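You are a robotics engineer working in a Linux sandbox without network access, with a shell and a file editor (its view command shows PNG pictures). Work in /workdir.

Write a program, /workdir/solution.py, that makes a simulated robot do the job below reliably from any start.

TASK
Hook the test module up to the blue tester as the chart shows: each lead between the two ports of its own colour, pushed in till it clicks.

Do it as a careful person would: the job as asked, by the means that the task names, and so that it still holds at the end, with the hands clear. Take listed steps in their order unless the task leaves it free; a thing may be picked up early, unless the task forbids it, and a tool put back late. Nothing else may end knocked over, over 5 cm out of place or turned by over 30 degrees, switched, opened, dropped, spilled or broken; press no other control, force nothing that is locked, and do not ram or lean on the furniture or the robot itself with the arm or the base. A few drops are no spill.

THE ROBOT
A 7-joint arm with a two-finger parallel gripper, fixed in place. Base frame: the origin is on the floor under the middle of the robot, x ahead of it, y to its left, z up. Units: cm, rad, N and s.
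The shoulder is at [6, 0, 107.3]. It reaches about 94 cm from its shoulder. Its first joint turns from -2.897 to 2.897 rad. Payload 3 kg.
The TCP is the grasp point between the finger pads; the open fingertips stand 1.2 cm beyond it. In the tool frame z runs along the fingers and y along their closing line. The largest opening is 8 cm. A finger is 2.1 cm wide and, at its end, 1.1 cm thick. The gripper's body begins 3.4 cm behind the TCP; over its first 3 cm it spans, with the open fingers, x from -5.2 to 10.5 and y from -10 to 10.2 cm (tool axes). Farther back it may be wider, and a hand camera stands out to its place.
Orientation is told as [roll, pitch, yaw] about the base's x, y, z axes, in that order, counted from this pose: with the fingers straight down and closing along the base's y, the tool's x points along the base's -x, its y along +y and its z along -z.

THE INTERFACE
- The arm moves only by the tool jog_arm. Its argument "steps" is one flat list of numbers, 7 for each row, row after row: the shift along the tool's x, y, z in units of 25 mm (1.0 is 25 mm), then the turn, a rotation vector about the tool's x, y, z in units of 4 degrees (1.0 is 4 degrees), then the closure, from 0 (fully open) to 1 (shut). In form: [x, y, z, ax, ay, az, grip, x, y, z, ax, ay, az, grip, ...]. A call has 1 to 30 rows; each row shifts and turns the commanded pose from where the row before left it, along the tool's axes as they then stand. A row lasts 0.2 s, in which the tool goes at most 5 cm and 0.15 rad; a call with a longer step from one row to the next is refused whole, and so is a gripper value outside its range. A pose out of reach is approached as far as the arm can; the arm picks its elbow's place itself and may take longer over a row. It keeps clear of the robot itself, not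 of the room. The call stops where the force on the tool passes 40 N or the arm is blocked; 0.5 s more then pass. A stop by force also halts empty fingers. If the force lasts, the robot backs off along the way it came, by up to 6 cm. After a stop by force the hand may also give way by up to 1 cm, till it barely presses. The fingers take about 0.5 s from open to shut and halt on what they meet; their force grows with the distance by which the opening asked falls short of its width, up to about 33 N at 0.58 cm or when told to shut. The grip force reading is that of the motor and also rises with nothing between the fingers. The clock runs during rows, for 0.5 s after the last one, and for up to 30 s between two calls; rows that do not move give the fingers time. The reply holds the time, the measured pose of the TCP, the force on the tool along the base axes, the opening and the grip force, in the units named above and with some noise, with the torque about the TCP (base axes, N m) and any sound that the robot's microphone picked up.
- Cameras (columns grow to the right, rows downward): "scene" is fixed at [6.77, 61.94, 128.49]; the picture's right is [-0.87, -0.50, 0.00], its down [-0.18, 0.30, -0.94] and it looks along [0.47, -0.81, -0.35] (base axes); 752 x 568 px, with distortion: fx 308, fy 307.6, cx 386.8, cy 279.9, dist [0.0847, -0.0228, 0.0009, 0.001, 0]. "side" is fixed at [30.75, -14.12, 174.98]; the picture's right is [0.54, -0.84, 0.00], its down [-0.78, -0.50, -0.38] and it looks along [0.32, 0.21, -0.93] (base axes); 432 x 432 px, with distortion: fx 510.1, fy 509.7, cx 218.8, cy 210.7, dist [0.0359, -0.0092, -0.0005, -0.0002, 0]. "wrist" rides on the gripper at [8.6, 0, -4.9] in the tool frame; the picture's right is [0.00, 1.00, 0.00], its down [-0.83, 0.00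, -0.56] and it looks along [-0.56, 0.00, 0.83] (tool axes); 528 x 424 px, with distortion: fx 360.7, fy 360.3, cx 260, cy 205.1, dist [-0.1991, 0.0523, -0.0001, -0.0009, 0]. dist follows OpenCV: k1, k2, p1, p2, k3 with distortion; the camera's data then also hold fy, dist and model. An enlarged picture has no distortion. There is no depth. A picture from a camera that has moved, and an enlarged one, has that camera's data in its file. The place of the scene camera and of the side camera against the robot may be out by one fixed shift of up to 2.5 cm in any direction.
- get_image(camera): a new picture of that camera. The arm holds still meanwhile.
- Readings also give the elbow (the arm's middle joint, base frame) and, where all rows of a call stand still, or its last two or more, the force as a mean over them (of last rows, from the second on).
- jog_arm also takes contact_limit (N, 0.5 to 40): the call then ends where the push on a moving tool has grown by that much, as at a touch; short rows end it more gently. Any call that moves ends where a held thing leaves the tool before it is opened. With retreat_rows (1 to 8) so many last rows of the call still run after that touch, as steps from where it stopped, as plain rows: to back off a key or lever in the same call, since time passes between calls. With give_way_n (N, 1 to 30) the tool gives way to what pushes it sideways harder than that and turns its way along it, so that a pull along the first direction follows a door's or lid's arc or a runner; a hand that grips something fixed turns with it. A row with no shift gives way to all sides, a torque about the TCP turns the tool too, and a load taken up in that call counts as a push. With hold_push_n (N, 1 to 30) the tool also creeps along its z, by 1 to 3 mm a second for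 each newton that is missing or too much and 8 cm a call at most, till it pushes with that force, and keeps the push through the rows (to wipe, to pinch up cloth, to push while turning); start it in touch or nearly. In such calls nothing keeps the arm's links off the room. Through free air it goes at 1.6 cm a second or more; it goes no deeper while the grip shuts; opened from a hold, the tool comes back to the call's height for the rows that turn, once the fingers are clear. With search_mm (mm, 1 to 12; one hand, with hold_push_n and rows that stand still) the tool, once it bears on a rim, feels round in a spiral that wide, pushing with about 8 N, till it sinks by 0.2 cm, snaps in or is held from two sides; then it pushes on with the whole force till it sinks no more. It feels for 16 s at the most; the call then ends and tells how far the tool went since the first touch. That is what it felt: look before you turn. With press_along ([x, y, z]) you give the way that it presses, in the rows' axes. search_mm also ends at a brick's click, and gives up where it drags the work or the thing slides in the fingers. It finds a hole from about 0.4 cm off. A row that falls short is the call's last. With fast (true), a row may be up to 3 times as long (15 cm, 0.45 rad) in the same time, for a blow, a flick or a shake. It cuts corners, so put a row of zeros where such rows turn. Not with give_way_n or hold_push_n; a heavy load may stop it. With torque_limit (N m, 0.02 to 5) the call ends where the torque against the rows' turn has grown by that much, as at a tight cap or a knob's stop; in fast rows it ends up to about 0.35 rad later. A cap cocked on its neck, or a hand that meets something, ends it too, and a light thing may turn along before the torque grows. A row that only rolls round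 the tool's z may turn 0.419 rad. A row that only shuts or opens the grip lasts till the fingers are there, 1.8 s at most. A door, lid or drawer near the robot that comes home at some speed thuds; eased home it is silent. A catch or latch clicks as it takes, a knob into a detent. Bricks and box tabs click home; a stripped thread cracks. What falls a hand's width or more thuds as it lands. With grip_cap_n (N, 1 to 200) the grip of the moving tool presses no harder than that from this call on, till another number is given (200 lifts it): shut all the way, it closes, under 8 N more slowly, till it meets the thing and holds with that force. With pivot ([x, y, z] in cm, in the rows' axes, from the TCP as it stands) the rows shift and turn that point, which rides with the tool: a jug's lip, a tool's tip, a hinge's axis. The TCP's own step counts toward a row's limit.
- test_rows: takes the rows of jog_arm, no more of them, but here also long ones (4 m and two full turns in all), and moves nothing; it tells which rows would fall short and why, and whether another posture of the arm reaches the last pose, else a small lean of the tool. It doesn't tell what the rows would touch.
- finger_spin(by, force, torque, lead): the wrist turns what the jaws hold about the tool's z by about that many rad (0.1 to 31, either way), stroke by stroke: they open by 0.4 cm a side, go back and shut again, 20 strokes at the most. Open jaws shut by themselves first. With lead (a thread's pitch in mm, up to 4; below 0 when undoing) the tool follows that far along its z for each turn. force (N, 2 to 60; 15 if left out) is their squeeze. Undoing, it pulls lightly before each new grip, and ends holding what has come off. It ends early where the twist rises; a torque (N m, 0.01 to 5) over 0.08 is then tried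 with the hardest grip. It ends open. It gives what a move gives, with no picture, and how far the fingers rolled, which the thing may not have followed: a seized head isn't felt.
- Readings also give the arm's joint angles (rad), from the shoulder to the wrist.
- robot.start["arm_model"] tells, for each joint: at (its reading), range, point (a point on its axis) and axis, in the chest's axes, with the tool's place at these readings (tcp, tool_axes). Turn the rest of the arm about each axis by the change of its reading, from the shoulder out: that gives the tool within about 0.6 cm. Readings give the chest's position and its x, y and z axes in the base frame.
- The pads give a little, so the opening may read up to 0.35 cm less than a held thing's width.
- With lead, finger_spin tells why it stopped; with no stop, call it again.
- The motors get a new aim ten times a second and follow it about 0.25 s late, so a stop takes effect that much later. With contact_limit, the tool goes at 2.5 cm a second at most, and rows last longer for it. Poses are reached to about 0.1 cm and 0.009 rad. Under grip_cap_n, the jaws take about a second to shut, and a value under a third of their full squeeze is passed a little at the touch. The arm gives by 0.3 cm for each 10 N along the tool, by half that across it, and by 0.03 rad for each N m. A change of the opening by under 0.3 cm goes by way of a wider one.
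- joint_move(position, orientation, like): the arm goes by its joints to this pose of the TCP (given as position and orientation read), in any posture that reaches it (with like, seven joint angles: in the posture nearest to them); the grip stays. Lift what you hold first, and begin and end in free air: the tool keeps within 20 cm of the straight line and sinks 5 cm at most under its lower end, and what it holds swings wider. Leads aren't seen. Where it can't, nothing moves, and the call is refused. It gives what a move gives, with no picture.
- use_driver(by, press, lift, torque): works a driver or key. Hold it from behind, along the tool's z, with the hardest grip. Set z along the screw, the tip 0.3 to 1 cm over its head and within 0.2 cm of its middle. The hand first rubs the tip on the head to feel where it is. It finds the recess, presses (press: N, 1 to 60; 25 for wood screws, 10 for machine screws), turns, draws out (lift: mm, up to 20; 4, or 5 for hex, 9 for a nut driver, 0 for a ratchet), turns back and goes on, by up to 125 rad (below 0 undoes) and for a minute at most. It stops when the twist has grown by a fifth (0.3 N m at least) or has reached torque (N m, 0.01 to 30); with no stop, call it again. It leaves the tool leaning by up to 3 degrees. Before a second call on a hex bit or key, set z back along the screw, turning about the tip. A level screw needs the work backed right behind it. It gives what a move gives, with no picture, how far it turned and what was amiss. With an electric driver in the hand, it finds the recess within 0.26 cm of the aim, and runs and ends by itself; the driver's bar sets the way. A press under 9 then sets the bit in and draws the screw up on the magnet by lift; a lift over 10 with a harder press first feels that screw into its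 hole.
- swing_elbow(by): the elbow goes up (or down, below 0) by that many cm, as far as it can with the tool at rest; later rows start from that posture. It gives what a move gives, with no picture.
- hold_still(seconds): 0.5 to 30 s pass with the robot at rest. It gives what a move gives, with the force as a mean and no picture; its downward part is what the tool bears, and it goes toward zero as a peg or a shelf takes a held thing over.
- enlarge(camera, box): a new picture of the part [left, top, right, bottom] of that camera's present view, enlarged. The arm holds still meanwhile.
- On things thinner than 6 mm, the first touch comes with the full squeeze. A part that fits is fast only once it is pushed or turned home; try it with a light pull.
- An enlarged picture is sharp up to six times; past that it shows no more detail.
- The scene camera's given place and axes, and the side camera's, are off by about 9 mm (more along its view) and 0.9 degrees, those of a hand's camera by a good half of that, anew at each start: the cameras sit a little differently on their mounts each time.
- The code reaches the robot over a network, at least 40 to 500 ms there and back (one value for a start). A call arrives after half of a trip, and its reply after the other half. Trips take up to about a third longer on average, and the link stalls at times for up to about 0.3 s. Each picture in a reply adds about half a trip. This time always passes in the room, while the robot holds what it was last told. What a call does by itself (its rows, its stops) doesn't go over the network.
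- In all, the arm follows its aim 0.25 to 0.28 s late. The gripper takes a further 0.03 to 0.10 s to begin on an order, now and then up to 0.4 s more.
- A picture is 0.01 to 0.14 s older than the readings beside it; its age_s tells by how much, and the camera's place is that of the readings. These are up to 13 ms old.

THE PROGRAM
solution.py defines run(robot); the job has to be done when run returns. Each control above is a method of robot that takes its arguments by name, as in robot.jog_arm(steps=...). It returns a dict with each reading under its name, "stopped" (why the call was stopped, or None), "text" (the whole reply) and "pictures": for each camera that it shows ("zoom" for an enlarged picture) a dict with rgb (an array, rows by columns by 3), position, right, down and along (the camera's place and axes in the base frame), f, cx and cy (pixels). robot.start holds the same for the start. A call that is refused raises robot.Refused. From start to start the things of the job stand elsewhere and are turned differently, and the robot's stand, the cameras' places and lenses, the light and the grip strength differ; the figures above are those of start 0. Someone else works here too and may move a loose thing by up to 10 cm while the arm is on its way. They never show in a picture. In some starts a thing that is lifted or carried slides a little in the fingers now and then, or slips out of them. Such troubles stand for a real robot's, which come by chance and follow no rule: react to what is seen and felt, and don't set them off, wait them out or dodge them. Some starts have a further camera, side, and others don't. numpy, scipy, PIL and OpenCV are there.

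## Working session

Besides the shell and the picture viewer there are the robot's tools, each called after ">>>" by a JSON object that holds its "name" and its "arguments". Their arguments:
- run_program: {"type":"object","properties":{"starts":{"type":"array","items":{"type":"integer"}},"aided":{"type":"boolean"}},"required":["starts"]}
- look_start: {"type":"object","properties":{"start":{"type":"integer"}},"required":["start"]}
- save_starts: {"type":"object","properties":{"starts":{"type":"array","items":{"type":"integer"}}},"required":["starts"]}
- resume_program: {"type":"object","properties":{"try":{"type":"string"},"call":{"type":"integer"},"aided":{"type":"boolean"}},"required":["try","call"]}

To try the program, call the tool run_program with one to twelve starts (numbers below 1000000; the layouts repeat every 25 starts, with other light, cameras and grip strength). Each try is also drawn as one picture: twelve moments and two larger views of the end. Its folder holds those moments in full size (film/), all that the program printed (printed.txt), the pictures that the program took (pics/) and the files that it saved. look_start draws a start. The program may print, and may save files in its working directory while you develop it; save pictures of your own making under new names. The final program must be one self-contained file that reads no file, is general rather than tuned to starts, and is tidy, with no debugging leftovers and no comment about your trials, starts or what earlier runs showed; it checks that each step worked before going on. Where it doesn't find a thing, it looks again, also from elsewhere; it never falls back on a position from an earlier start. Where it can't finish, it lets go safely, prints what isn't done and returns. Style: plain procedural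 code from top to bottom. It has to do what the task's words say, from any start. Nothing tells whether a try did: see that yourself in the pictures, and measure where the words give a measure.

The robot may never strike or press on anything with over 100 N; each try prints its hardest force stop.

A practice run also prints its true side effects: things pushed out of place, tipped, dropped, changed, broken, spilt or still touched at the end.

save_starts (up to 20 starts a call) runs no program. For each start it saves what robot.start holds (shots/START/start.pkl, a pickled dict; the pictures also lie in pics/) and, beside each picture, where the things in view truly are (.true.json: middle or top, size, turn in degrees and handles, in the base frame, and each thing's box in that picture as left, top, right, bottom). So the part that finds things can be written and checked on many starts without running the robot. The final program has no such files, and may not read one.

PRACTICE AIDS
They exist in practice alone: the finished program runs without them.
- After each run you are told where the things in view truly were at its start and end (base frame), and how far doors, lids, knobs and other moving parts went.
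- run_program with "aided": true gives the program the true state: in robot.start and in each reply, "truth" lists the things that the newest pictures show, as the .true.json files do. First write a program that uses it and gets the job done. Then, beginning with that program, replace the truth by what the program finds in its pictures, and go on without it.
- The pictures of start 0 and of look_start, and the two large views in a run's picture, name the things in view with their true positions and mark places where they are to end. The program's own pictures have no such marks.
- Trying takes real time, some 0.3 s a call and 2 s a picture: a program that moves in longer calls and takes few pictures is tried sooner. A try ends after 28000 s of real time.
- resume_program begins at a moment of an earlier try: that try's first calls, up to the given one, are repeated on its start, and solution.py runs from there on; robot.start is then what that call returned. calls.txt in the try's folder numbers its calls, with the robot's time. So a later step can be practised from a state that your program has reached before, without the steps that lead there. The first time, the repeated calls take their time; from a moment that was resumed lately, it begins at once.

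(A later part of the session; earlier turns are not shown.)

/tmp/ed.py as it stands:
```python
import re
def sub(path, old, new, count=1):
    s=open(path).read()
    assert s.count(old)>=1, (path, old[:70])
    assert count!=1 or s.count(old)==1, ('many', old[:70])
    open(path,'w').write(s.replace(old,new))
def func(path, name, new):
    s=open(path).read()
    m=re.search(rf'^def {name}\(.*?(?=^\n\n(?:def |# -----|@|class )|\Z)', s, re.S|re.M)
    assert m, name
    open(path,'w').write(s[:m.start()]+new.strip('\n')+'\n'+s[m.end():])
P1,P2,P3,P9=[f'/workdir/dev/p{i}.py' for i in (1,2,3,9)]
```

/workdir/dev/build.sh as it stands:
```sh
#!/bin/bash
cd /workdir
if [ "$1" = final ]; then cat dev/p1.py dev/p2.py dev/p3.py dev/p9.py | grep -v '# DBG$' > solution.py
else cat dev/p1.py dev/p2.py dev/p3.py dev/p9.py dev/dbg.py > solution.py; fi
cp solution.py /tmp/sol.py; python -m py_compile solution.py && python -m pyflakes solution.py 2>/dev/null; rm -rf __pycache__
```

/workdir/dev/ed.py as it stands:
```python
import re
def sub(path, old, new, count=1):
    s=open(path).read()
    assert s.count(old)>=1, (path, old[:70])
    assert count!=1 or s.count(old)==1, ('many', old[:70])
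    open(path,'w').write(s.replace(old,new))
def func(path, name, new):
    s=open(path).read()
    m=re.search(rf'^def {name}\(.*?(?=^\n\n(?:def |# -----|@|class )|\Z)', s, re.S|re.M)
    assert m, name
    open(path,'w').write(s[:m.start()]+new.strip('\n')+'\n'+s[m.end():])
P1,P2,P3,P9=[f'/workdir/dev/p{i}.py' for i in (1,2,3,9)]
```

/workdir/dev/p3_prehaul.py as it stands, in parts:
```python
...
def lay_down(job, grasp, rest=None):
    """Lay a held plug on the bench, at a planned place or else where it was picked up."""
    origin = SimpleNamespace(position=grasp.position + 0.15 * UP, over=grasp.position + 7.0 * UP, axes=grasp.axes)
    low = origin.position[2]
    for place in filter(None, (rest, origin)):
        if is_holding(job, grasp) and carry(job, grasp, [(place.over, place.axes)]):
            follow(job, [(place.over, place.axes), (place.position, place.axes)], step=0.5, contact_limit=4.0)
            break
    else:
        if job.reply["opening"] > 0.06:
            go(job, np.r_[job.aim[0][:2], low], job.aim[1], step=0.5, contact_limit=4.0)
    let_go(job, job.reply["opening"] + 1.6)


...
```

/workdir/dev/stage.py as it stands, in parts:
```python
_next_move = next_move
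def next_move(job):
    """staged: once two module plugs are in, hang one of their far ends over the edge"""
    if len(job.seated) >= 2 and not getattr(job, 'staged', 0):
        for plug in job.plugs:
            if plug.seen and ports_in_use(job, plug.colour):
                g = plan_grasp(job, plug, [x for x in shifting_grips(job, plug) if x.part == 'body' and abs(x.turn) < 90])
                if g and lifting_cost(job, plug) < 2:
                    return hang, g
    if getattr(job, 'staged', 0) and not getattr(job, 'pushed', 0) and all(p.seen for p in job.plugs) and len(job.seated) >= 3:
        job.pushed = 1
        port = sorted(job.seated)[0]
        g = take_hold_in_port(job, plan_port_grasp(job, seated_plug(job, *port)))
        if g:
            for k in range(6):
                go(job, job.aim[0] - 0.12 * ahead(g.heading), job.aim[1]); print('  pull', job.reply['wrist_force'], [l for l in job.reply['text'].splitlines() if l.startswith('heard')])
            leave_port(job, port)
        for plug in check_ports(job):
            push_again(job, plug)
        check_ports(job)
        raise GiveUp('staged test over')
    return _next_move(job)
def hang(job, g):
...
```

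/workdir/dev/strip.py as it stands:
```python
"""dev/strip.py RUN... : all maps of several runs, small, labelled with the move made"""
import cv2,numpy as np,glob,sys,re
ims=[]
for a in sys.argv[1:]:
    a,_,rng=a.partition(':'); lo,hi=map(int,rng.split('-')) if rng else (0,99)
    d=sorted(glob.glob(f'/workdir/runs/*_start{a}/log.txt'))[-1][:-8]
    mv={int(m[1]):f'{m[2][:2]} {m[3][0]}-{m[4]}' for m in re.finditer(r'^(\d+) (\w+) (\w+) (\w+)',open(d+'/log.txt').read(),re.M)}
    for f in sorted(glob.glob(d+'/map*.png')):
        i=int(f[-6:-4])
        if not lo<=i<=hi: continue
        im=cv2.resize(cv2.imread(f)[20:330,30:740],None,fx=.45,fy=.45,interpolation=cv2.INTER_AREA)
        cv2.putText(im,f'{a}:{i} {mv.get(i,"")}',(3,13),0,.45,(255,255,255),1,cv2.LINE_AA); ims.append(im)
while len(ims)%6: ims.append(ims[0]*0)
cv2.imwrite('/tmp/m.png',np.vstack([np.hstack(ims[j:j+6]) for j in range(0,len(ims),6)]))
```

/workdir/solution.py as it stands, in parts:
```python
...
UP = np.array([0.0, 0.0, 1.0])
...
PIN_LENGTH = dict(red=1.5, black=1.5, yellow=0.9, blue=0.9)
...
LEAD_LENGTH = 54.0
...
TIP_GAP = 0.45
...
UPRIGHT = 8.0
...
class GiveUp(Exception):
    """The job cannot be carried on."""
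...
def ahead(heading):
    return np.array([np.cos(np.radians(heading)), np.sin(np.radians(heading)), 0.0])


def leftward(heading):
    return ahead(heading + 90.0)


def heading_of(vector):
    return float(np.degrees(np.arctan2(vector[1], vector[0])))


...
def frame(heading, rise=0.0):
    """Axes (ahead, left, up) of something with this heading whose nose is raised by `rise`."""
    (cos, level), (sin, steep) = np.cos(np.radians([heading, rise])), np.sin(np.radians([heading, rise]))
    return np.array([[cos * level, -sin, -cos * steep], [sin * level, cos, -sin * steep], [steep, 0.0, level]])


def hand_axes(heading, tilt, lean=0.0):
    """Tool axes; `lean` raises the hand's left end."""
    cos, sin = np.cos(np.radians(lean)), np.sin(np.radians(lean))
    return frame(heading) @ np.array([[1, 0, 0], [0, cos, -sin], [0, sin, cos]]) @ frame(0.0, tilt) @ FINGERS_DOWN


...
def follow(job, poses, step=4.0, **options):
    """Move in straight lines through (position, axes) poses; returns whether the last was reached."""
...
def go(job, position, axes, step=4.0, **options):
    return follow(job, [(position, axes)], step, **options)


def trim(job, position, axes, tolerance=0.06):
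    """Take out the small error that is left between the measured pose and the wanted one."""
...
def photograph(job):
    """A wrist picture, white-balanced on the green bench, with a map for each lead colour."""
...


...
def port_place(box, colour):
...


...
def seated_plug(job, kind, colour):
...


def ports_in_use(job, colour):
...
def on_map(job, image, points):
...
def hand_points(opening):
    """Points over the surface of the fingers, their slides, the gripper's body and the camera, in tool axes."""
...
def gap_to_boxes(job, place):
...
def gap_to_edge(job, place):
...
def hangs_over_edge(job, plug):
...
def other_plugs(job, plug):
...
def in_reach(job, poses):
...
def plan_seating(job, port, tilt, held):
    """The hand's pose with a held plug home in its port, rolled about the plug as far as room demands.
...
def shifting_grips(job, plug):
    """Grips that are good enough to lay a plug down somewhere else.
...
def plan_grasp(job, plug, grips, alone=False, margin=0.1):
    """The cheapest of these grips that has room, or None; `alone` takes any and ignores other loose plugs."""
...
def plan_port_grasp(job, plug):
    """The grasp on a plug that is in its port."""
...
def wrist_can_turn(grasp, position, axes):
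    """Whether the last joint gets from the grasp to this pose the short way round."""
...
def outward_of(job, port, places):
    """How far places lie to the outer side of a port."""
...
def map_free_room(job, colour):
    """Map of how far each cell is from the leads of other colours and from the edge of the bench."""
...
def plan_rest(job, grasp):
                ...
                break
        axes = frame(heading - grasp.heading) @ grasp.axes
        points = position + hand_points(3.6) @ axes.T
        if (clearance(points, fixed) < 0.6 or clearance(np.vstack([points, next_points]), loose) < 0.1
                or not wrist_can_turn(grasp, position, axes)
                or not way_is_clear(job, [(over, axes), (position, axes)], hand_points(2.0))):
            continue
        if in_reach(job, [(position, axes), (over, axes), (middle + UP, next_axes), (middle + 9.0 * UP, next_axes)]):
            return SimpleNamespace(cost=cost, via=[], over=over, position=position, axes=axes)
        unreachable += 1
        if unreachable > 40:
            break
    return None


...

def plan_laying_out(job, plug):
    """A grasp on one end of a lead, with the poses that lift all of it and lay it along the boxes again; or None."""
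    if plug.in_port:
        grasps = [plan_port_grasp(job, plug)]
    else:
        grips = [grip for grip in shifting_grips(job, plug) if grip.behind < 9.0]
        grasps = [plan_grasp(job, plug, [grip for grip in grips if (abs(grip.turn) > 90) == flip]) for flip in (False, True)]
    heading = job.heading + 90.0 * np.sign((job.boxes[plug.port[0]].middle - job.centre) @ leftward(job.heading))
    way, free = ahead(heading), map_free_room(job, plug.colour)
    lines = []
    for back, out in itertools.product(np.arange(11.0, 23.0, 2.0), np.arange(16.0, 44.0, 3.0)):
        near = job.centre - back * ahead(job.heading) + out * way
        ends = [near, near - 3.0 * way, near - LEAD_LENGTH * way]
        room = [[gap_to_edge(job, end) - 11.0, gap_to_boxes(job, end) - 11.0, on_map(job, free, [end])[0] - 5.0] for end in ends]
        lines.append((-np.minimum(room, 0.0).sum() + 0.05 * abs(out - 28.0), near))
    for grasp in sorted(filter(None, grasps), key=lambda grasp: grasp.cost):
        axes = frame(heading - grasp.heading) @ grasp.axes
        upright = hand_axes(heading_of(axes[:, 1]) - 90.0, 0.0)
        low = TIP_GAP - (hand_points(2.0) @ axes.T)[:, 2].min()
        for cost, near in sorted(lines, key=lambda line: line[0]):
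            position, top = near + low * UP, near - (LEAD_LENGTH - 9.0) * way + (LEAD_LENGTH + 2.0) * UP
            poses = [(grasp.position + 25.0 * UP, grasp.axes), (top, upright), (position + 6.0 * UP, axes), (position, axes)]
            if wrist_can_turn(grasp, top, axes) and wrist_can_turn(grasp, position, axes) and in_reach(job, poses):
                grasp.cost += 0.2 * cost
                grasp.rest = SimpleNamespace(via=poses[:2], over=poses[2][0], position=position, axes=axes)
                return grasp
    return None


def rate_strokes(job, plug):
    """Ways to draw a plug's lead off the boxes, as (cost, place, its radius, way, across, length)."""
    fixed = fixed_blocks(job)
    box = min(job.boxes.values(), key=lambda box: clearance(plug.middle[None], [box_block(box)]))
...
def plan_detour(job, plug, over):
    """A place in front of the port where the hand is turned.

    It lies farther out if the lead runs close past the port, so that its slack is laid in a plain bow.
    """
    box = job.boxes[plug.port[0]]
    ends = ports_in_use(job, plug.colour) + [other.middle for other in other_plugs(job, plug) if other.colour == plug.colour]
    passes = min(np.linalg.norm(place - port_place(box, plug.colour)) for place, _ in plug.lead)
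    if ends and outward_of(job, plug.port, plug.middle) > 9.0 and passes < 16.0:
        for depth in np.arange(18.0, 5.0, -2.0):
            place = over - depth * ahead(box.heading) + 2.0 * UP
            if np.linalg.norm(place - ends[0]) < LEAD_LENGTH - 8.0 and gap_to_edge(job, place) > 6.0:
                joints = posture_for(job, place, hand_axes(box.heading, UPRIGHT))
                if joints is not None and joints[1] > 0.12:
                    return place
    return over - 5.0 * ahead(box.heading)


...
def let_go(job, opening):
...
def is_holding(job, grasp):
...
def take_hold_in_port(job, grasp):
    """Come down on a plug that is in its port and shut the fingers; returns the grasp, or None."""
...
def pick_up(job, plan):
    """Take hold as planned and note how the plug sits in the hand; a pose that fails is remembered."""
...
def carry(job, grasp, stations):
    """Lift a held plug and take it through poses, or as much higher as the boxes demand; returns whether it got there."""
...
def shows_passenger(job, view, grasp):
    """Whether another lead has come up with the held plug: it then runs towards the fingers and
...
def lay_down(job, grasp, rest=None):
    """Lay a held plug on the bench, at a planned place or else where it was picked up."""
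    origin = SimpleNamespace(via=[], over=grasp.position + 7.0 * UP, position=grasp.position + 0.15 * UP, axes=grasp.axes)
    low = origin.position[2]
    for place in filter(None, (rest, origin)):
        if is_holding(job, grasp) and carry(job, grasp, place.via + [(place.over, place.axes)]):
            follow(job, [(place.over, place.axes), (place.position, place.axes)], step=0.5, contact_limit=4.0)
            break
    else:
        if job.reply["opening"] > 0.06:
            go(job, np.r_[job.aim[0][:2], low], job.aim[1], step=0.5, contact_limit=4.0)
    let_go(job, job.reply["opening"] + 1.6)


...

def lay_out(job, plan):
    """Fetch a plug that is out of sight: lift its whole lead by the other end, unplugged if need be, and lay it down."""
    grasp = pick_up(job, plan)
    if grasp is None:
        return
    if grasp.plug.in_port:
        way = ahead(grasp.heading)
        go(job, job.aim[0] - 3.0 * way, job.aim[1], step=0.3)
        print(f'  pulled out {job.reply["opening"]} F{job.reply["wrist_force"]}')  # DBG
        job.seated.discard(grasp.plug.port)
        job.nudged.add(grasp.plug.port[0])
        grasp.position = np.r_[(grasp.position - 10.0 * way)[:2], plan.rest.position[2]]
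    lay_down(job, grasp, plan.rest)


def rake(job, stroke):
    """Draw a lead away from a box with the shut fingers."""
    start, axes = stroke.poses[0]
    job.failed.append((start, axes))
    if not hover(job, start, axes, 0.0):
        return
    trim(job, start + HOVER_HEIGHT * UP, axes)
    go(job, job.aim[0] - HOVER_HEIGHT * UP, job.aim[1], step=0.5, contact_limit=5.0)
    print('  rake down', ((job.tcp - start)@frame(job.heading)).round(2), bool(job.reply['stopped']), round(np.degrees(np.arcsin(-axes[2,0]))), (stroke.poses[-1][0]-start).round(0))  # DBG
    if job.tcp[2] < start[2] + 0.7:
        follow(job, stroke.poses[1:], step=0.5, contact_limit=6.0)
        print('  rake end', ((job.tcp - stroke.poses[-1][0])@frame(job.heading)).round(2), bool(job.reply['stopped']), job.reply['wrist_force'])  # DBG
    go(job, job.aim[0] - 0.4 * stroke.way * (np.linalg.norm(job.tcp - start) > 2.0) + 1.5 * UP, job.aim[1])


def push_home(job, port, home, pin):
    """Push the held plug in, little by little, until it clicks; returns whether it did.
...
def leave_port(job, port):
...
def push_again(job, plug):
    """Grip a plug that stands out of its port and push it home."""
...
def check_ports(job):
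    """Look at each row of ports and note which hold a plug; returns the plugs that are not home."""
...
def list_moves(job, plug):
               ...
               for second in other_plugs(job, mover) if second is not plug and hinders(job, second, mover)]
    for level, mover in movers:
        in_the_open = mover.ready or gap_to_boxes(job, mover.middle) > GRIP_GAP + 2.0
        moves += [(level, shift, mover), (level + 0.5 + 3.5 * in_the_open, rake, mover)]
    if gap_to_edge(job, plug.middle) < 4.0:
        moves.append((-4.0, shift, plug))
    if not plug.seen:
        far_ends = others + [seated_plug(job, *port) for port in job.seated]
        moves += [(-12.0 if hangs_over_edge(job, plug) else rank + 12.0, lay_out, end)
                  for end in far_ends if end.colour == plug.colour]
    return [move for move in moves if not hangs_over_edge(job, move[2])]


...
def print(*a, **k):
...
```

```bash
cd /workdir; for s in 3 7 14; do echo == $s; awk '/hang/{p=1} p' runs/024_start$s/log.txt | cut -c1-220 | head -48; done; python dev/strip.py 3 7 14
```

```text
== 3
4 hang tester yellow t 283.0 6 / 6
  look q1.00 d[ 0.01  0.03 -0.  ] h0.6 r-0.0
  look q1.00 d[ 0.03  0.02 -0.03] h0.1 r-1.3
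  grip 1.58 [ 0.01 -0.06  0.07] F[0.7, 0.1, -0.6] c0.7 body0 turn -30 tilt 4.0 op 5.0 cov False
  carry h0.0 True None 1.58 F[-0.2, -0.8, 0.5] q[ 0.9  0.6 -1.2  2.9  1.5  0.5  0.9]
  hang True [ 24.24717479 -18.99756384  77.99899484]
   la m-yellow -12.0+0.1
5 lay_out module yellow t 376.5 5 / 6
  port grip 1.56 F[0.2, 1.3, -0.7]
  pulled out 1.56 F[-0.3, 0.5, -0.3]
  carry h0.0 False stopped in row 27: the force on the tool changed by as much  1.56 F[-0.3, 0.7, -4.0] q[-0.3 -0.3 -0.3  2.  -0.1  1.3 -0.8]
  carry h2.0 True None 1.56 F[-1.0, -0.1, 0.4] q[ 0.6  0.4 -0.8  2.5  0.4  0.1  0.4]
  again [None, array([ 0.03, -0.01,  0.  ]), array([ 0.2 ,  0.01, -0.  ])]
  again [array([0.04, 0.01, 0.  ]), array([ 0.04, -0.01,  0.  ]), array([ 0.2 ,  0.02, -0.  ])]
   pl t-red 6.0+7.1   sh t-red 8.0+6.6   sh t-blue 9.5+3.6   pl t-black 10.0+4.0   pl m-black 10.0+0.3
6 plug_in module black t 498.1 5 / 7
  look q0.95 d[-0.05  0.02  0.  ] h-0.2 r0.0
  look q0.91 d[-0.05  0.03  0.01] h-0.3 r-0.3
  grip 1.91 [-0.   -0.03  0.01] F[0.3, 0.3, -0.7] c0.3 body1 turn 0 tilt 20.0 op 2.9 cov False
  carry h0.0 True None 1.91 F[-0.3, 0.4, -0.6] q[-0.3  0.3  0.2  2.4  0.9  0.2 -1.6]
  carry h0.0 True None 1.91 F[0.3, -0.7, -0.7] q[ 0.5  0.6 -0.7  2.2  0.6  0.2  0.3]
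  push False 0.66:5 0.62:7 0.52:9 0.49:12 0.42:14 0.21:12 0.06:11 snaps 1
   pl t-red 4.0+7.2   sh t-red 6.0+5.2   sh t-blue 7.5+3.8   pl t-black 8.0+4.3   sh t-black 8.6+5.3   ra t-red 10.0+inf   pl m-red 10.0+0.1
7 plug_in module red t 602.7 4 / 6
  look q1.00 d[ 0.    0.05 -0.01] h-0.1 r-0.1
  look q1.00 d[ 0.09  0.05 -0.05] h-0.2 r-1.4
  grip 1.94 [-0.09  0.    0.02] F[0.3, 0.6, 0.0] c0.1 body1 turn 0 tilt 20.0 op 3.8 cov False
  carry h0.0 True None 1.94 F[-0.1, 0.9, 0.0] q[-0.1  0.4  0.2  2.3  0.7  0.2 -1.4]
  carry h0.0 True None 1.94 F[-0.4, 0.0, -0.6] q[ 0.5  0.7 -0.7  2.   0.5  0.3  0.5]
  push False 0.78:3 0.66:5 0.61:9 0.52:10 0.48:12 0.40:15 0.18:14 0.02:13 snaps 1
  port grip 1.94 F[-1.1, -0.8, -1.0]
  pull [0.9, -2.6, -0.3] []
  pull [2.3, -5.4, 0.4] []
  pull [6.2, -6.0, 1.1] []
  pull [6.4, -6.9, -0.4] []
  pull [8.4, -7.9, 0.5] []
  pull [8.5, -8.1, 0.5] []
  check m-red q1.00 out -0.13  check m-black q0.96 out 0.11  check m-yellow q0.00 out 0.00  check m-blue q1.00 out -0.23
  check t-red q0.00 out 0.00  check t-black q0.00 out 0.00  check t-yellow q0.00 out 0.00  check t-blue q0.00 out 0.00
  check m-red q1.00 out -0.12  check m-black q1.00 out 0.11  check m-yellow q0.00 out 0.00  check m-blue q1.00 out -0.21
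  check t-red q0.00 out 0.00  check t-black q0.00 out 0.00  check t-yellow q0.00 out 0.00  check t-blue q0.00 out 0.00
Not done (staged test over). Not plugged in: yellow in the module, red in the tester, black in the tester, blue in the tester, yellow in the tester.
== 7
3 hang tester blue t 193.8 6 / 6
  look q1.00 d[ 0.03  0.06 -0.01] h-0.2 r-0.1
  look q1.00 d[ 0.14  0.06 -0.08] h-0.2 r-2.7
  grip 1.57 [0.03 0.01 0.03] F[-0.3, -0.1, 0.1] c0.1 body0 turn 0 tilt 4.0 op 3.5 cov False
  carry h0.0 True None 1.57 F[-0.1, 0.0, 0.4] q[ 2.2  0.5 -1.1  2.9  1.6  0.4  0.3]
  hang True [26.82084318 16.85066078 78.02846933]
  SHORT [-0.1  0.1  9.5] 0.0 [ 2.861  0.7   -1.693  3.028  1.253  0.663  0.595]
  ESCAPE [26.96 16.77 84.48] [ 2.861  0.7   -1.693  3.028  1.253  0.663  0.595]
  SHORT [-0.9 -1.2  9.3] 0.82 [ 2.859  0.7   -1.693  3.028  1.253  0.663  0.595]
  SHORT [0.  0.  9.6] 0.0 [ 2.859  0.7   -1.693  3.028  1.253  0.663  0.595]
  ESCAPE [26.98 16.76 84.47] [ 2.859  0.7   -1.693  3.028  1.253  0.663  0.595]
  SHORT [-0.8 -1.2  9.3] 0.82 [ 2.859  0.7   -1.693  3.028  1.253  0.663  0.595]
   la m-blue -12.0+1.6
4 lay_out module blue t 273.9 5 / 6
  port grip 1.57 F[0.5, -0.9, -0.1]
  pulled out 1.56 F[0.0, -0.2, 0.7]
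  carry h0.0 True None 1.56 F[-0.1, -0.1, -0.2] q[ 1.3  0.5  0.3  2.2  0.9  0.  -1.9]
  again [None, array([-0.04, -0.01,  0.  ]), None]
  again [array([0.04, 0.02, 0.  ]), array([-0.07, -0.  ,  0.  ]), array([0.02, 0.02, 0.  ])]
   pl m-blue 0.4+0.0
5 plug_in module blue t 369.0 7 / 7
  look q0.80 d[-0.05  0.15 -0.  ] h-4.7 r-0.0
  look q0.71 d[ 0.02  0.14 -0.05] h-3.9 r-1.3
  grip 1.59 [0.01 0.02 0.  ] F[0.1, 0.6, 0.6] c0.2 body1 turn 0 tilt 20.0 op 3.5 cov False
  carry h0.0 True None 1.59 F[0.3, -0.7, 0.1] q[ 1.3  0.5  0.1  2.1  0.7  0.5 -1.7]
  seating lean -15 room 0.29
  carry h0.0 True None 1.58 F[-0.2, 0.6, 0.1] q[ 2.   0.8 -0.7  2.   0.3  0.3  0.3]
  push True 0.70:2 0.62:4 0.61:7 0.48:13 0.46:15 0.41:18 0.40:22 M[-0.03  0.02 -0.11]  search [-0.25 -0.12  0.4 ] op 1.57 0.24:19 0.23:21 0.23:24 0.15:25 -0.05:26 -0.18:23 -0.29:24 -0.47:23 -0.59:26 -0.77:18  STOP {} sto
 snaps 0
  failed at [ 0.13 -0.12 -0.01] None 1.57
  carry h0.0 True None 1.57 F[0.6, 0.7, 0.3] q[ 0.8  0.6  0.6  2.2  0.1  0.4 -1.3]
  again [None, array([ 0.51, -0.28,  0.  ]), array([ 0.82, -0.18,  0.  ])]
  again [array([ 0.18, -0.17,  0.  ]), array([ 0.5 , -0.25,  0.  ]), array([ 0.86, -0.17,  0.  ])]
  MOVED namespace(kind='module', middle=array([27.18292687, 68.36734172, 78.83006094]), heading=49.84266966810276) namespace(kind='module', middle=array([26.72107666, 68.14517209, 78.82997455]), heading=np.float64(48.067
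   pl m-blue 0.4+0.0
6 plug_in module blue t 477.2 7 / 7
  look q0.85 d[-0.07  0.1  -0.  ] h-1.7 r-0.0
  look q0.82 d[ 0.16  0.1  -0.07] h-1.8 r-4.4
  grip 1.56 [-0.12 -0.08 -0.03] F[0.0, 0.9, 0.5] c0.0 body1 turn 0 tilt 20.0 op 3.5 cov False
  carry h0.0 True None 1.56 F[-0.3, -1.0, 0.0] q[ 1.2  0.5  0.2  2.2  0.6  0.2 -1.2]
  seating lean -15 room -0.28
  carry h2.0 True None 1.56 F[-0.7, -0.7, 0.4] q[ 1.9  0.7 -0.7  2.   0.1  0.3  0.3]
  push True 0.90:0 0.83:3 0.64:3 0.62:6 0.52:7 0.47:10 0.37:13 0.22:10 0.06:10 snaps 1
   pl m-black 0.0+0.0
7 plug_in module black t 539.1 6 / 6
  look q0.80 d[ 0.01  0.04 -0.01] h2.2 r-0.1
  look q0.88 d[ 0.4   0.05 -0.06] h1.9 r-5.9
  grip 1.88 [-0.05  0.08 -0.07] F[-0.3, 0.0, 0.3] c0.0 body1 turn 0 tilt 20.0 op 3.8 cov False
== 14
6 hang tester black t 414.1 6 / 6
  look q1.00 d[ 0.06 -0.   -0.  ] h0.4 r-0.1
  look q0.96 d[0.06 0.   0.03] h0.2 r-1.6
  grip 1.93 [-0.11  0.04 -0.06] F[0.0, -0.3, -0.8] c0.1 body0 turn 0 tilt 4.0 op 3.8 cov False
  carry h0.0 True None 1.93 F[0.4, -0.5, -0.4] q[ 0.5  0.2 -0.2  2.8 -0.1  0.1  2. ]
  hang True [40.40989471  7.21858895 78.02313309]
   la m-red -12.0+0.8   la m-black -12.0+0.1
7 lay_out module black t 508.8 4 / 6
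  port grip 1.95 F[-0.4, -0.9, 0.1]
  pulled out 1.94 F[-0.3, -0.1, -0.3]
  carry h0.0 True None 1.93 F[-0.5, 0.1, -0.7] q[ 0.3  0.5  0.2  2.1  0.5  0.4 -1.7]
  again [None, array([0.04, 0.  , 0.  ]), array([ 0.22,  0.  , -0.  ])]
  again [array([0.05, 0.  , 0.  ]), array([ 0.04, -0.01,  0.  ]), array([ 0.2 , -0.03, -0.  ])]
   pl m-yellow 0.9+3.4   sh m-yellow 2.0+2.9
8 plug_in module yellow t 653.9 5 / 7
  look q1.00 d[-0.03  0.03 -0.  ] h0.5 r-0.1
  look q1.00 d[ 0.05  0.03 -0.06] h1.0 r-1.6
  touch [-0.09  0.1   2.27] [-0.5, 0.4, -0.1] 16 20.0 4.2
   sh m-yellow 2.0+3.0   pl m-yellow 3.4+5.9   pl m-black 4.9+0.0
9 plug_in module black t 722.1 5 / 7
  look q0.79 d[ 0.02  0.03 -0.  ] h0.9 r-0.1
  look q0.83 d[ 0.19  0.04 -0.04] h0.8 r-4.1
  grip 1.92 [-0.01  0.14  0.  ] F[-0.4, 0.3, -0.8] c0.0 body1 turn 0 tilt 20.0 op 3.8 cov False
  carry h0.0 True None 1.92 F[0.1, 0.2, -0.4] q[ 0.3  0.5  0.1  2.1  0.6  0.5 -1.7]
  carry h0.0 True None 1.95 F[-0.3, 0.3, 0.1] q[ 0.9  0.8 -0.5  1.8  0.5  0.4  0.1]
  push False 0.66:5 0.53:5 0.53:6 0.45:8 0.43:11 0.33:15 0.13:11 -0.07:12 snaps 1
   pl m-yellow 1.4+5.9   sh m-yellow 2.0+3.1
10 shift module yellow t 829.5 4 / 6
  grip 0.32 [-0.03  0.08 -0.01] F[-0.6, 1.0, 2.9] c3.1 lead6 turn 225 tilt 27.0 op 5.2 cov False
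  carry h0.0 True None 0.32 F[0.1, 0.0, -0.2] q[ 1.1  1.  -0.5  1.3 -0.   1.1  2.1]
   pl m-yellow 1.4+0.0
11 plug_in module yellow t 914.9 4 / 6
  look q1.00 d[-0.02  0.02 -0.01] h0.4 r-0.1
  look q1.00 d[ 0.09  0.03 -0.06] h0.4 r-2.2
  grip 1.55 [-0.05 -0.06  0.04] F[0.2, 0.2, 0.4] c0.0 body1 turn 0 tilt 20.0 op 3.5 cov False
  carry h0.0 True None 1.55 F[0.0, 0.7, 0.4] q[ 0.6  0.7  0.1  1.7  0.4  0.6 -1.5]
  carry h0.0 True None 1.55 F[0.4, 0.6, -0.5] q[ 0.8  0.8 -0.4  1.8  0.5  0.3 -0.1]
  push False 0.53:5 0.49:7 0.41:7 0.39:9 0.15:8 0.06:7 snaps 1
  port grip 1.93 F[0.1, -0.4, 0.2]
  pull [1.8, -2.3, 0.3] []
  pull [5.6, -0.9, -0.4] []
  pull [8.8, -0.8, 1.0] []
  pull [11.0, 0.5, -0.8] []
  pull [12.7, 0.4, -0.4] []
  pull [12.0, -0.6, -0.4] []
  check m-red q0.00 out 0.00  check m-black q0.93 out 0.11  check m-yellow q1.00 out 0.01  check m-blue q1.00 out -0.23
  check t-red q0.00 out 0.00  check t-black q0.00 out 0.00  check t-yellow q0.00 out 0.00  check t-blue q0.00 out 0.00
  check m-red q0.00 out 0.00  check m-black q0.93 out 0.21  check m-yellow q1.00 out 0.01  check m-blue q1.00 out -0.21
```

View /tmp/m.png

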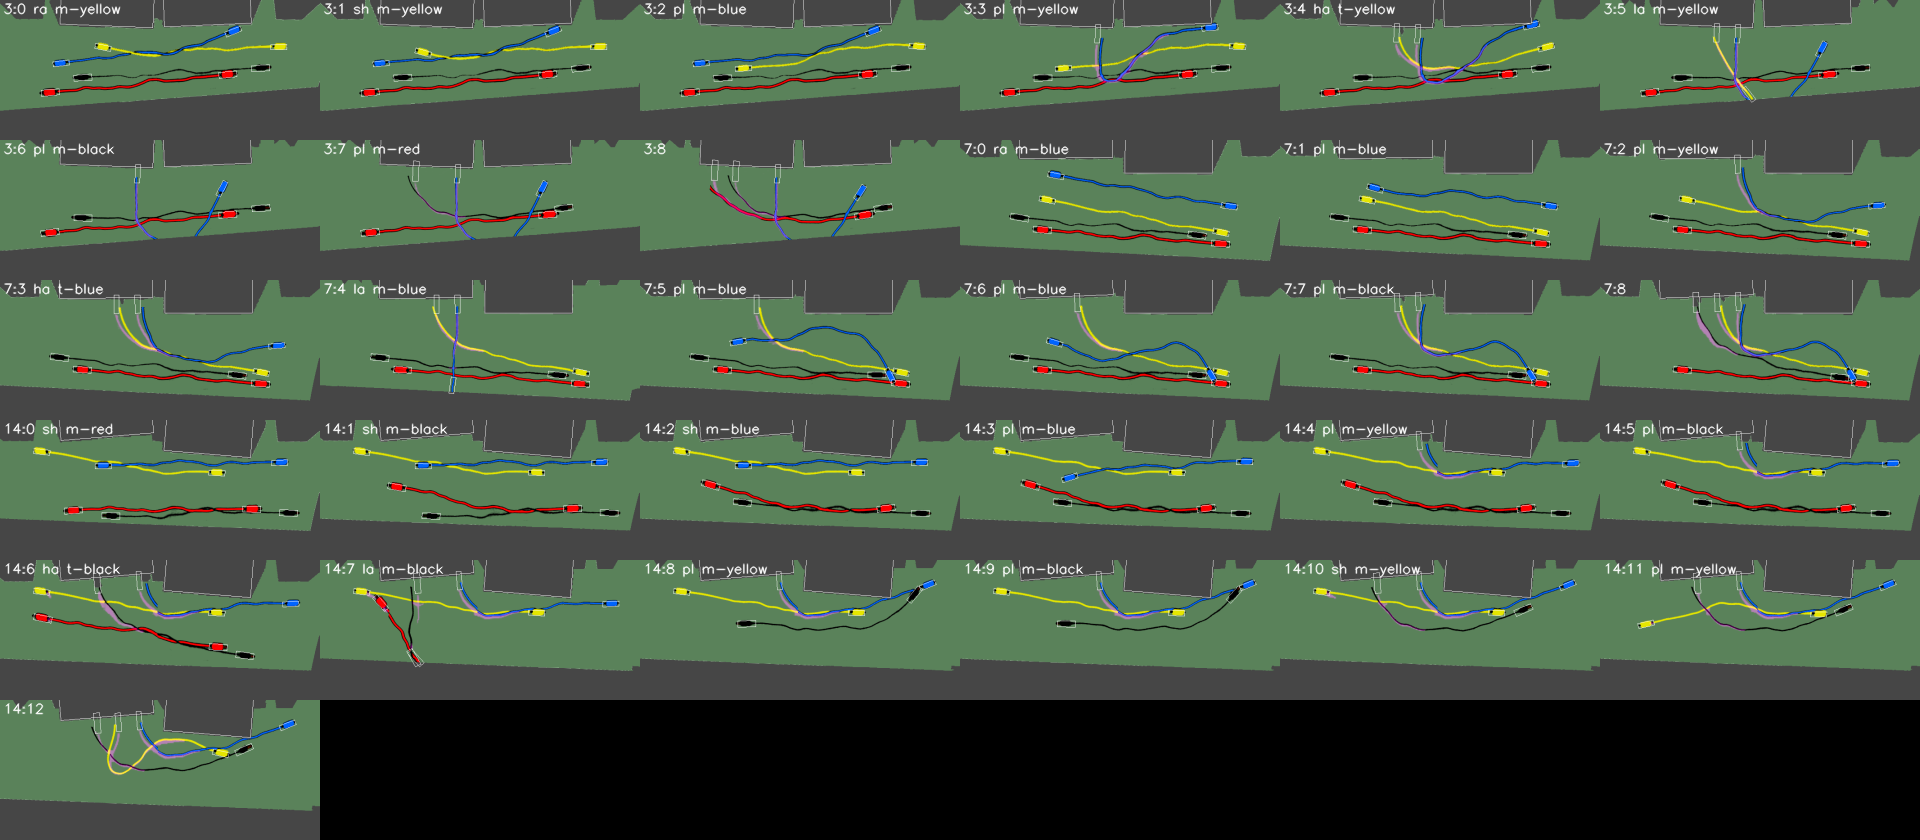

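```bash
cd /workdir; cat > /tmp/e10.py <<'EOF'
import sys; sys.path.insert(0,'/tmp')
from ed import *
func(P3,'plan_laying_out','''
def plan_laying_out(job, plug):
    """A grasp on one end of a lead, with the poses that lift all of it and lay it along the boxes again; or None.

    The lead is drawn straight up from where it was seen last, so that its far plug does not catch on the bench.
    """
    if plug.in_port:
        grasps = [plan_port_grasp(job, plug)]
    else:
        grips = [grip for grip in shifting_grips(job, plug) if grip.behind < 9.0]
        grasps = [plan_grasp(job, plug, [grip for grip in grips if (abs(grip.turn) > 90) == flip]) for flip in (False, True)]
    lost = next(other for other in other_plugs(job, plug) if other.colour == plug.colour)
    heading = job.heading + 90.0 * np.sign((job.boxes[plug.port[0]].middle - job.centre) @ leftward(job.heading))
    way, free, high = ahead(heading), map_free_room(job, plug.colour), (LEAD_LENGTH + 8.0) * UP
    lines = []
    for back, out in itertools.product(np.arange(11.0, 23.0, 2.0), np.arange(16.0, 44.0, 3.0)):
        near = job.centre - back * ahead(job.heading) + out * way
        room = [[gap_to_edge(job, end) - 11.0, gap_to_boxes(job, end) - 11.0, on_map(job, free, [end])[0] - 5.0]
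                for end in (near, near - 3.0 * way, near - LEAD_LENGTH * way)]
        lines.append((-np.minimum(room, 0.0).sum() + 0.05 * abs(out - 28.0), near))
    for grasp, inward in itertools.product(sorted(filter(None, grasps), key=lambda grasp: grasp.cost), (-3.0, 3.0, 10.0)):
        axes = frame(heading - grasp.heading) @ grasp.axes
        upright = hand_axes(heading_of(axes[:, 1]) - 90.0, 0.0)
        low = (TIP_GAP - (hand_points(2.0) @ axes.T)[:, 2].min()) * UP
        lift = [(grasp.position + 25.0 * UP, grasp.axes), (lost.middle + inward * ahead(job.heading) + 4.0 * way + high, upright)]
        for cost, near in sorted(lines, key=lambda line: line[0])[:20 * in_reach(job, lift)]:
            poses = lift + [(near - (LEAD_LENGTH - 6.0) * way + high, upright), (near + 8.0 * UP, axes), (near + low, axes)]
            if all(wrist_can_turn(grasp, *pose) for pose in poses) and in_reach(job, poses[2:]):
                grasp.cost, grasp.poses = grasp.cost + 0.2 * cost, poses
                return grasp
    return None
''')
sub(P3,'''            return SimpleNamespace(cost=cost, via=[], over=over, position=position, axes=axes)
''','''            return SimpleNamespace(cost=cost, over=over, position=position, axes=axes)
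''')
sub(P3,'''    origin = SimpleNamespace(via=[], over=grasp.position''','''    origin = SimpleNamespace(over=grasp.position''')
sub(P3,'''carry(job, grasp, place.via + [(place.over, place.axes)]):''','''carry(job, grasp, [(place.over, place.axes)]):''')
s=open(P3).read()
a=s.index('def lay_out(job, plan):'); b=s.index('def rake(job, stroke):')
open(P3,'w').write(s[:a]+s[b:])
func(P3,'plug_in','''
def insert(job, grasp):
    """Carry a held plug to its port and push it home; if that fails, lay it down again."""
    plug, box = grasp.plug, job.boxes[grasp.plug.port[0]]
    pin = PIN_LENGTH[plug.colour]
    seating = plan_seating(job, plug.port, grasp.tilt, grasp.held)
    if seating.lean or seating.room < .6: print(f'  seating lean {seating.lean} room {seating.room:.2f}')  # DBG
    ready = seating.position - (pin + 0.9) * ahead(box.heading)
    over = np.r_[ready[:2], job.bench + 9.0]
    stations = [(plan_detour(job, plug, over), hand_axes(box.heading, UPRIGHT)), (over, seating.axes)]
    if carry(job, grasp, stations) and go(job, ready, seating.axes, step=0.5, contact_limit=6.0):
        trim(job, ready, seating.axes, 0.05)
        if is_holding(job, grasp) and push_home(job, plug.port, seating.position, pin):
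            job.seated.add(plug.port)
            leave_port(job, plug.port)
            return
        go(job, ready, seating.axes, step=0.5)
    print('  failed at', ((job.tcp-ready)@frame(box.heading)).round(2), str(job.reply['stopped'])[:80], job.reply['opening'])  # DBG
    lay_down(job, grasp)


def plug_in(job, grasp):
    """Pick a plug up and put it into its port, unless another lead has come up with it."""
    grasp = pick_up(job, grasp)
    if grasp is None:
        return
    port = grasp.plug.port
    if not carry(job, grasp, []) or job.tries[plug_in, port] < 5 and shows_passenger(job, photograph(job), grasp):
        print('  PUT BACK')  # DBG
        job.failed.append((grasp.position, grasp.axes))
        lay_down(job, grasp)
        return
    insert(job, grasp)
    if port in job.seated:
        job.tries = collections.Counter({move: count / 2 for move, count in job.tries.items()})


def lay_out(job, plan):
    """Fetch a plug that is out of sight: lift its whole lead by the other end, unplugged if need be, and lay it down."""
    grasp = pick_up(job, plan)
    if grasp is None:
        return
    plug = grasp.plug
    if plug.in_port:
        go(job, job.aim[0] - 3.0 * ahead(plug.heading), job.aim[1], step=0.3)
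        print(f'  pulled out {job.reply["opening"]} F{job.reply["wrist_force"]}')  # DBG
        job.seated.discard(plug.port)
        job.nudged.add(plug.port[0])
        grasp.position = np.r_[(grasp.position - 10.0 * ahead(plug.heading))[:2], plan.poses[-1][0][2]]
    if follow(job, plan.poses[:-1], step=2.0, contact_limit=7.0):
        go(job, *plan.poses[-1], step=0.5, contact_limit=4.0)
        let_go(job, job.reply["opening"] + 1.6)
    elif plug.in_port:
        insert(job, grasp)
    else:
        lay_down(job, grasp)
''')
sub(P3,'''    ends = ports_in_use(job, plug.colour) + [other.middle for other in other_plugs(job, plug) if other.colour == plug.colour]
    passes = min(np.linalg.norm(place - port_place(box, plug.colour)) for place, _ in plug.lead)
    if ends and outward_of(job, plug.port, plug.middle) > 9.0 and passes < 16.0:
''','''    ends = ports_in_use(job, plug.colour) + [other.middle for other in other_plugs(job, plug) if other.colour == plug.colour]
    if (ends and outward_of(job, plug.port, plug.middle) > 9.0
            and any(np.linalg.norm(place - port_place(box, plug.colour)) < 16.0 for place, _ in plug.lead)):
''')
sub(P3,'''        moves += [(-12.0 if hangs_over_edge(job, plug) else rank + 12.0, lay_out, end)
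''','''        moves += [(-18.0 + 6.0 * end.in_port if hangs_over_edge(job, plug) else rank + 12.0, lay_out, end)
''')
EOF
python /tmp/e10.py; dev/build.sh; sed -i 's/        if a is lay_out: .*//' /tmp/g.py; python /tmp/g.py 023-609:20 023-609:30 020-410:14 020-410:29 021-513:10 021-513:13 024-3:5 024-7:4 024-14:7
python - <<'EOF'
s=open('/workdir/dev/stage.py').read()
a=s.index("    if getattr(job, 'staged', 0) and not"); b=s.index("    return _next_move(job)")
s=s[:a]+'''    if getattr(job, 'staged', 0) and all(p.seen for p in job.plugs):
        port = sorted(job.seated)[0]
        g = take_hold_in_port(job, plan_port_grasp(job, seated_plug(job, *port)))
        if g:
            for k in range(12):
                go(job, job.aim[0] - 0.12 * ahead(g.heading), job.aim[1]); print('  pull', round((job.tcp-g.position)@ahead(g.heading),2), round(np.dot(job.reply['wrist_force'],ahead(g.heading))), [l for l in job.reply['text'].splitlines() if l.startswith('heard')])
                if (g.position-job.tcp)@ahead(g.heading) > 0.5: break
            leave_port(job, port)
        for plug in check_ports(job):
            push_again(job, plug)
        check_ports(job)
        raise GiveUp('staged test over')
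'''+s[b:]
open('/workdir/dev/stage.py','w').write(s)
EOF
cat dev/stage.py >> solution.py
```

```text
   la m-yellow -12.0+0.2
023_start609 20 lay_out ('module', 'yellow') 0.2s body 1 0 20.0 3.0999999999999996
   la m-yellow -12.0+0.0
023_start609 30 lay_out ('module', 'yellow') 0.1s body 1 0 20.0 3.0999999999999996
   la t-red -12.0+2.8
020_start410 14 lay_out ('tester', 'red') 0.1s body 1 0 30.0 3.4
   la t-red -12.0+2.9
020_start410 29 lay_out ('tester', 'red') 0.1s body 1 0 30.0 3.4
   la t-yellow -18.0+0.8
021_start513 10 lay_out ('tester', 'yellow') 0.2s body 0 15 4.0 4.1
   la t-yellow -18.0+1.4
021_start513 13 lay_out ('tester', 'yellow') 0.2s body 1 0 4.0 2.6
   la m-yellow -12.0+0.1
024_start3 5 lay_out ('module', 'yellow') 0.3s body 1 0 20.0 3.0999999999999996
   la m-blue -12.0+1.6
024_start7 4 lay_out ('module', 'blue') 0.2s body 1 0 20.0 3.0999999999999996
   la m-red -18.0+0.8
024_start14 7 lay_out ('module', 'red') 0.1s body 1 -15 4.0 4.4
```

>>> {"name": "run_program", "arguments": {"starts": [3,7,18]}}

```text
start 3: the program ran to its end; ended at 402 s after 212 calls; force stops 0; side effects: none; picture: runs/025_start3/film.png
truly, at the start (base frame, cm): red lead middle [43.3, -15.6, 74.4]; red plug middle [63.9, 5.9, 75.0], turned 131.0 degrees; red plug middle [22.7, -37.2, 75.0], turned 133.0 degrees; black lead middle [37.3, -25.4, 74.4]; black plug middle [58.9, -4.9, 75.0], turned 128.0 degrees; black plug middle [15.8, -46.1, 75.0], turned 129.0 degrees; yellow lead middle [37.5, -35.2, 74.4]; yellow plug middle [60.3, -17.0, 74.9], turned -147.0 degrees; yellow plug middle [15.9, -55.3, 74.8], turned -47.0 degrees; blue lead middle [47.9, -25.7, 74.4]; blue plug middle [67.4, -3.8, 74.8], turned -37.0 degrees; blue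 plug middle [30.8, -49.3, 74.8], turned -23.0 degrees; blue tester middle [43.7, -51.0, 80.5], turned -137.0 degrees
truly, at the end (base frame, cm): red lead middle [43.3, -15.6, 74.4]; red plug middle [63.9, 5.9, 75.0], turned 125.0 degrees; red plug middle [22.7, -37.2, 75.0], turned 129.0 degrees; black lead middle [37.3, -25.4, 74.4]; black plug middle [58.9, -4.9, 75.0], turned 121.0 degrees; black plug middle [15.8, -46.1, 75.0], turned 125.0 degrees; yellow lead middle [38.4, -31.8, 74.9]; yellow plug middle [60.1, -23.9, 78.8], turned -137.0 degrees; yellow plug middle [18.9, -53.0, 74.8], turned -18.0 degrees; blue lead middle [37.1, -30.8, 74.9]; blue plug middle [54.5, -27.6, 78.0], turned -50.0 degrees; blue plug middle [27.1, -55.5, 74.8], turned -10.0 degrees; test module middle [68.1, -28.3, 78.4], turned -142.0 degrees; blue tester middle [43.7, -51.0, 80.5], turned -137.0 degrees; wiring chart middle [68.6, -62.1, 87.3], turned -141.0 degrees
NOT done staged test over ['black in the module', 'red in the module', 'red in the tester', 'black in the tester', 'blue in the tester', 'yellow in the tester']

start 7: the program ran to its end; ended at 477 s after 246 calls; force stops 0; side effects: none; picture: runs/025_start7/film.png
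truly, at the start (base frame, cm): red lead middle [25.2, 34.0, 74.4]; red plug middle [4.8, 55.6, 75.0], turned -142.0 degrees; red plug middle [45.7, 12.3, 75.0], turned -140.0 degrees; black lead middle [21.9, 41.7, 74.4]; black plug middle [1.9, 63.8, 75.0], turned -143.0 degrees; black plug middle [42.0, 19.7, 75.0], turned -143.0 degrees; yellow lead middle [30.5, 38.4, 74.3]; yellow plug middle [12.7, 61.9, 74.8], turned 39.0 degrees; yellow plug middle [48.5, 15.0, 74.8], turned 39.0 degrees; blue lead middle [38.3, 42.8, 74.3]; blue plug middle [20.2, 66.1, 74.8], turned 40.0 degrees; blue plug middle [56.4, 19.5, 74.8], turned 40.0 degrees; blue tester middle [53.8, 47.0, 80.5], turned -42.0 degrees
truly, at the end (base frame, cm): red lead middle [25.2, 33.9, 74.4]; red plug middle [4.8, 55.6, 75.0], turned -141.0 degrees; red plug middle [45.7, 12.3, 75.0], turned -139.0 degrees; black lead middle [21.4, 41.3, 74.4]; black plug middle [1.9, 63.8, 75.0], turned -156.0 degrees; black plug middle [42.0, 19.7, 75.0], turned -152.0 degrees; yellow lead middle [31.6, 38.8, 75.3]; yellow plug middle [28.3, 64.5, 78.9], turned -83.0 degrees; yellow plug middle [48.3, 15.3, 74.8], turned 50.0 degrees; blue lead middle [31.7, 39.0, 74.7]; blue plug middle [12.7, 59.9, 74.9], turned 29.0 degrees; blue plug middle [54.5, 22.0, 74.8], turned -114.0 degrees; test module middle [31.1, 73.0, 78.4], turned -42.0 degrees; blue tester middle [53.8, 47.0, 80.5], turned -42.0 degrees; wiring chart middle [62.5, 71.2, 87.3], turned -40.0 degrees
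NOT done staged test over ['blue in the module', 'black in the module', 'red in the module', 'red in the tester', 'black in the tester', 'blue in the tester', 'yellow in the tester']

start 18: the program ran to its end; ended at 419 s after 203 calls; force stops 0; side effects: none; picture: runs/025_start18/film.png
truly, at the start (base frame, cm): red lead middle [4.0, 45.9, 74.4]; red plug middle [-25.8, 46.2, 75.0], turned -96.0 degrees; red plug middle [33.8, 45.7, 75.0], turned -94.0 degrees; black lead middle [-3.0, 50.5, 74.4]; black plug middle [-32.8, 50.2, 75.0], turned -102.0 degrees; black plug middle [26.7, 49.2, 75.0], turned -111.0 degrees; yellow lead middle [5.2, 54.3, 74.4]; yellow plug middle [-24.0, 54.0, 74.8], turned 85.0 degrees; yellow plug middle [34.4, 55.7, 74.8], turned 89.0 degrees; blue lead middle [15.7, 54.0, 74.3]; blue plug middle [-13.3, 58.0, 74.8], turned 91.0 degrees; blue plug middle [44.7, 49.6, 74.8], turned 80.0 degrees; test module middle [-15.1, 73.8, 78.4], turned 11.0 degrees
truly, at the end (base frame, cm): red lead middle [4.0, 45.7, 74.4]; red plug middle [-25.8, 46.2, 75.0], turned -108.0 degrees; red plug middle [33.8, 45.7, 75.0], turned -104.0 degrees; black lead middle [-3.0, 49.8, 74.4]; black plug middle [-32.8, 50.3, 75.0], turned -107.0 degrees; black plug middle [26.7, 49.0, 75.0], turned -101.0 degrees; yellow lead middle [-1.9, 52.9, 74.7]; yellow plug middle [-27.0, 51.7, 74.9], turned 97.0 degrees; yellow plug middle [22.8, 58.0, 74.8], turned -44.0 degrees; blue lead middle [18.0, 53.4, 75.2]; blue plug middle [-3.1, 67.1, 78.8], turned 11.0 degrees; blue plug middle [46.4, 48.7, 74.8], turned -103.0 degrees; blue tester middle [19.9, 73.7, 80.5], turned 2.0 degrees; wiring chart middle [2.8, 100.5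, 87.3], turned 0.0 degrees; test module middle [-15.1, 73.8, 78.4], turned 11.0 degrees
NOT done staged test over ['yellow in the module', 'black in the module', 'red in the module', 'red in the tester', 'black in the tester', 'blue in the tester', 'yellow in the tester']
```

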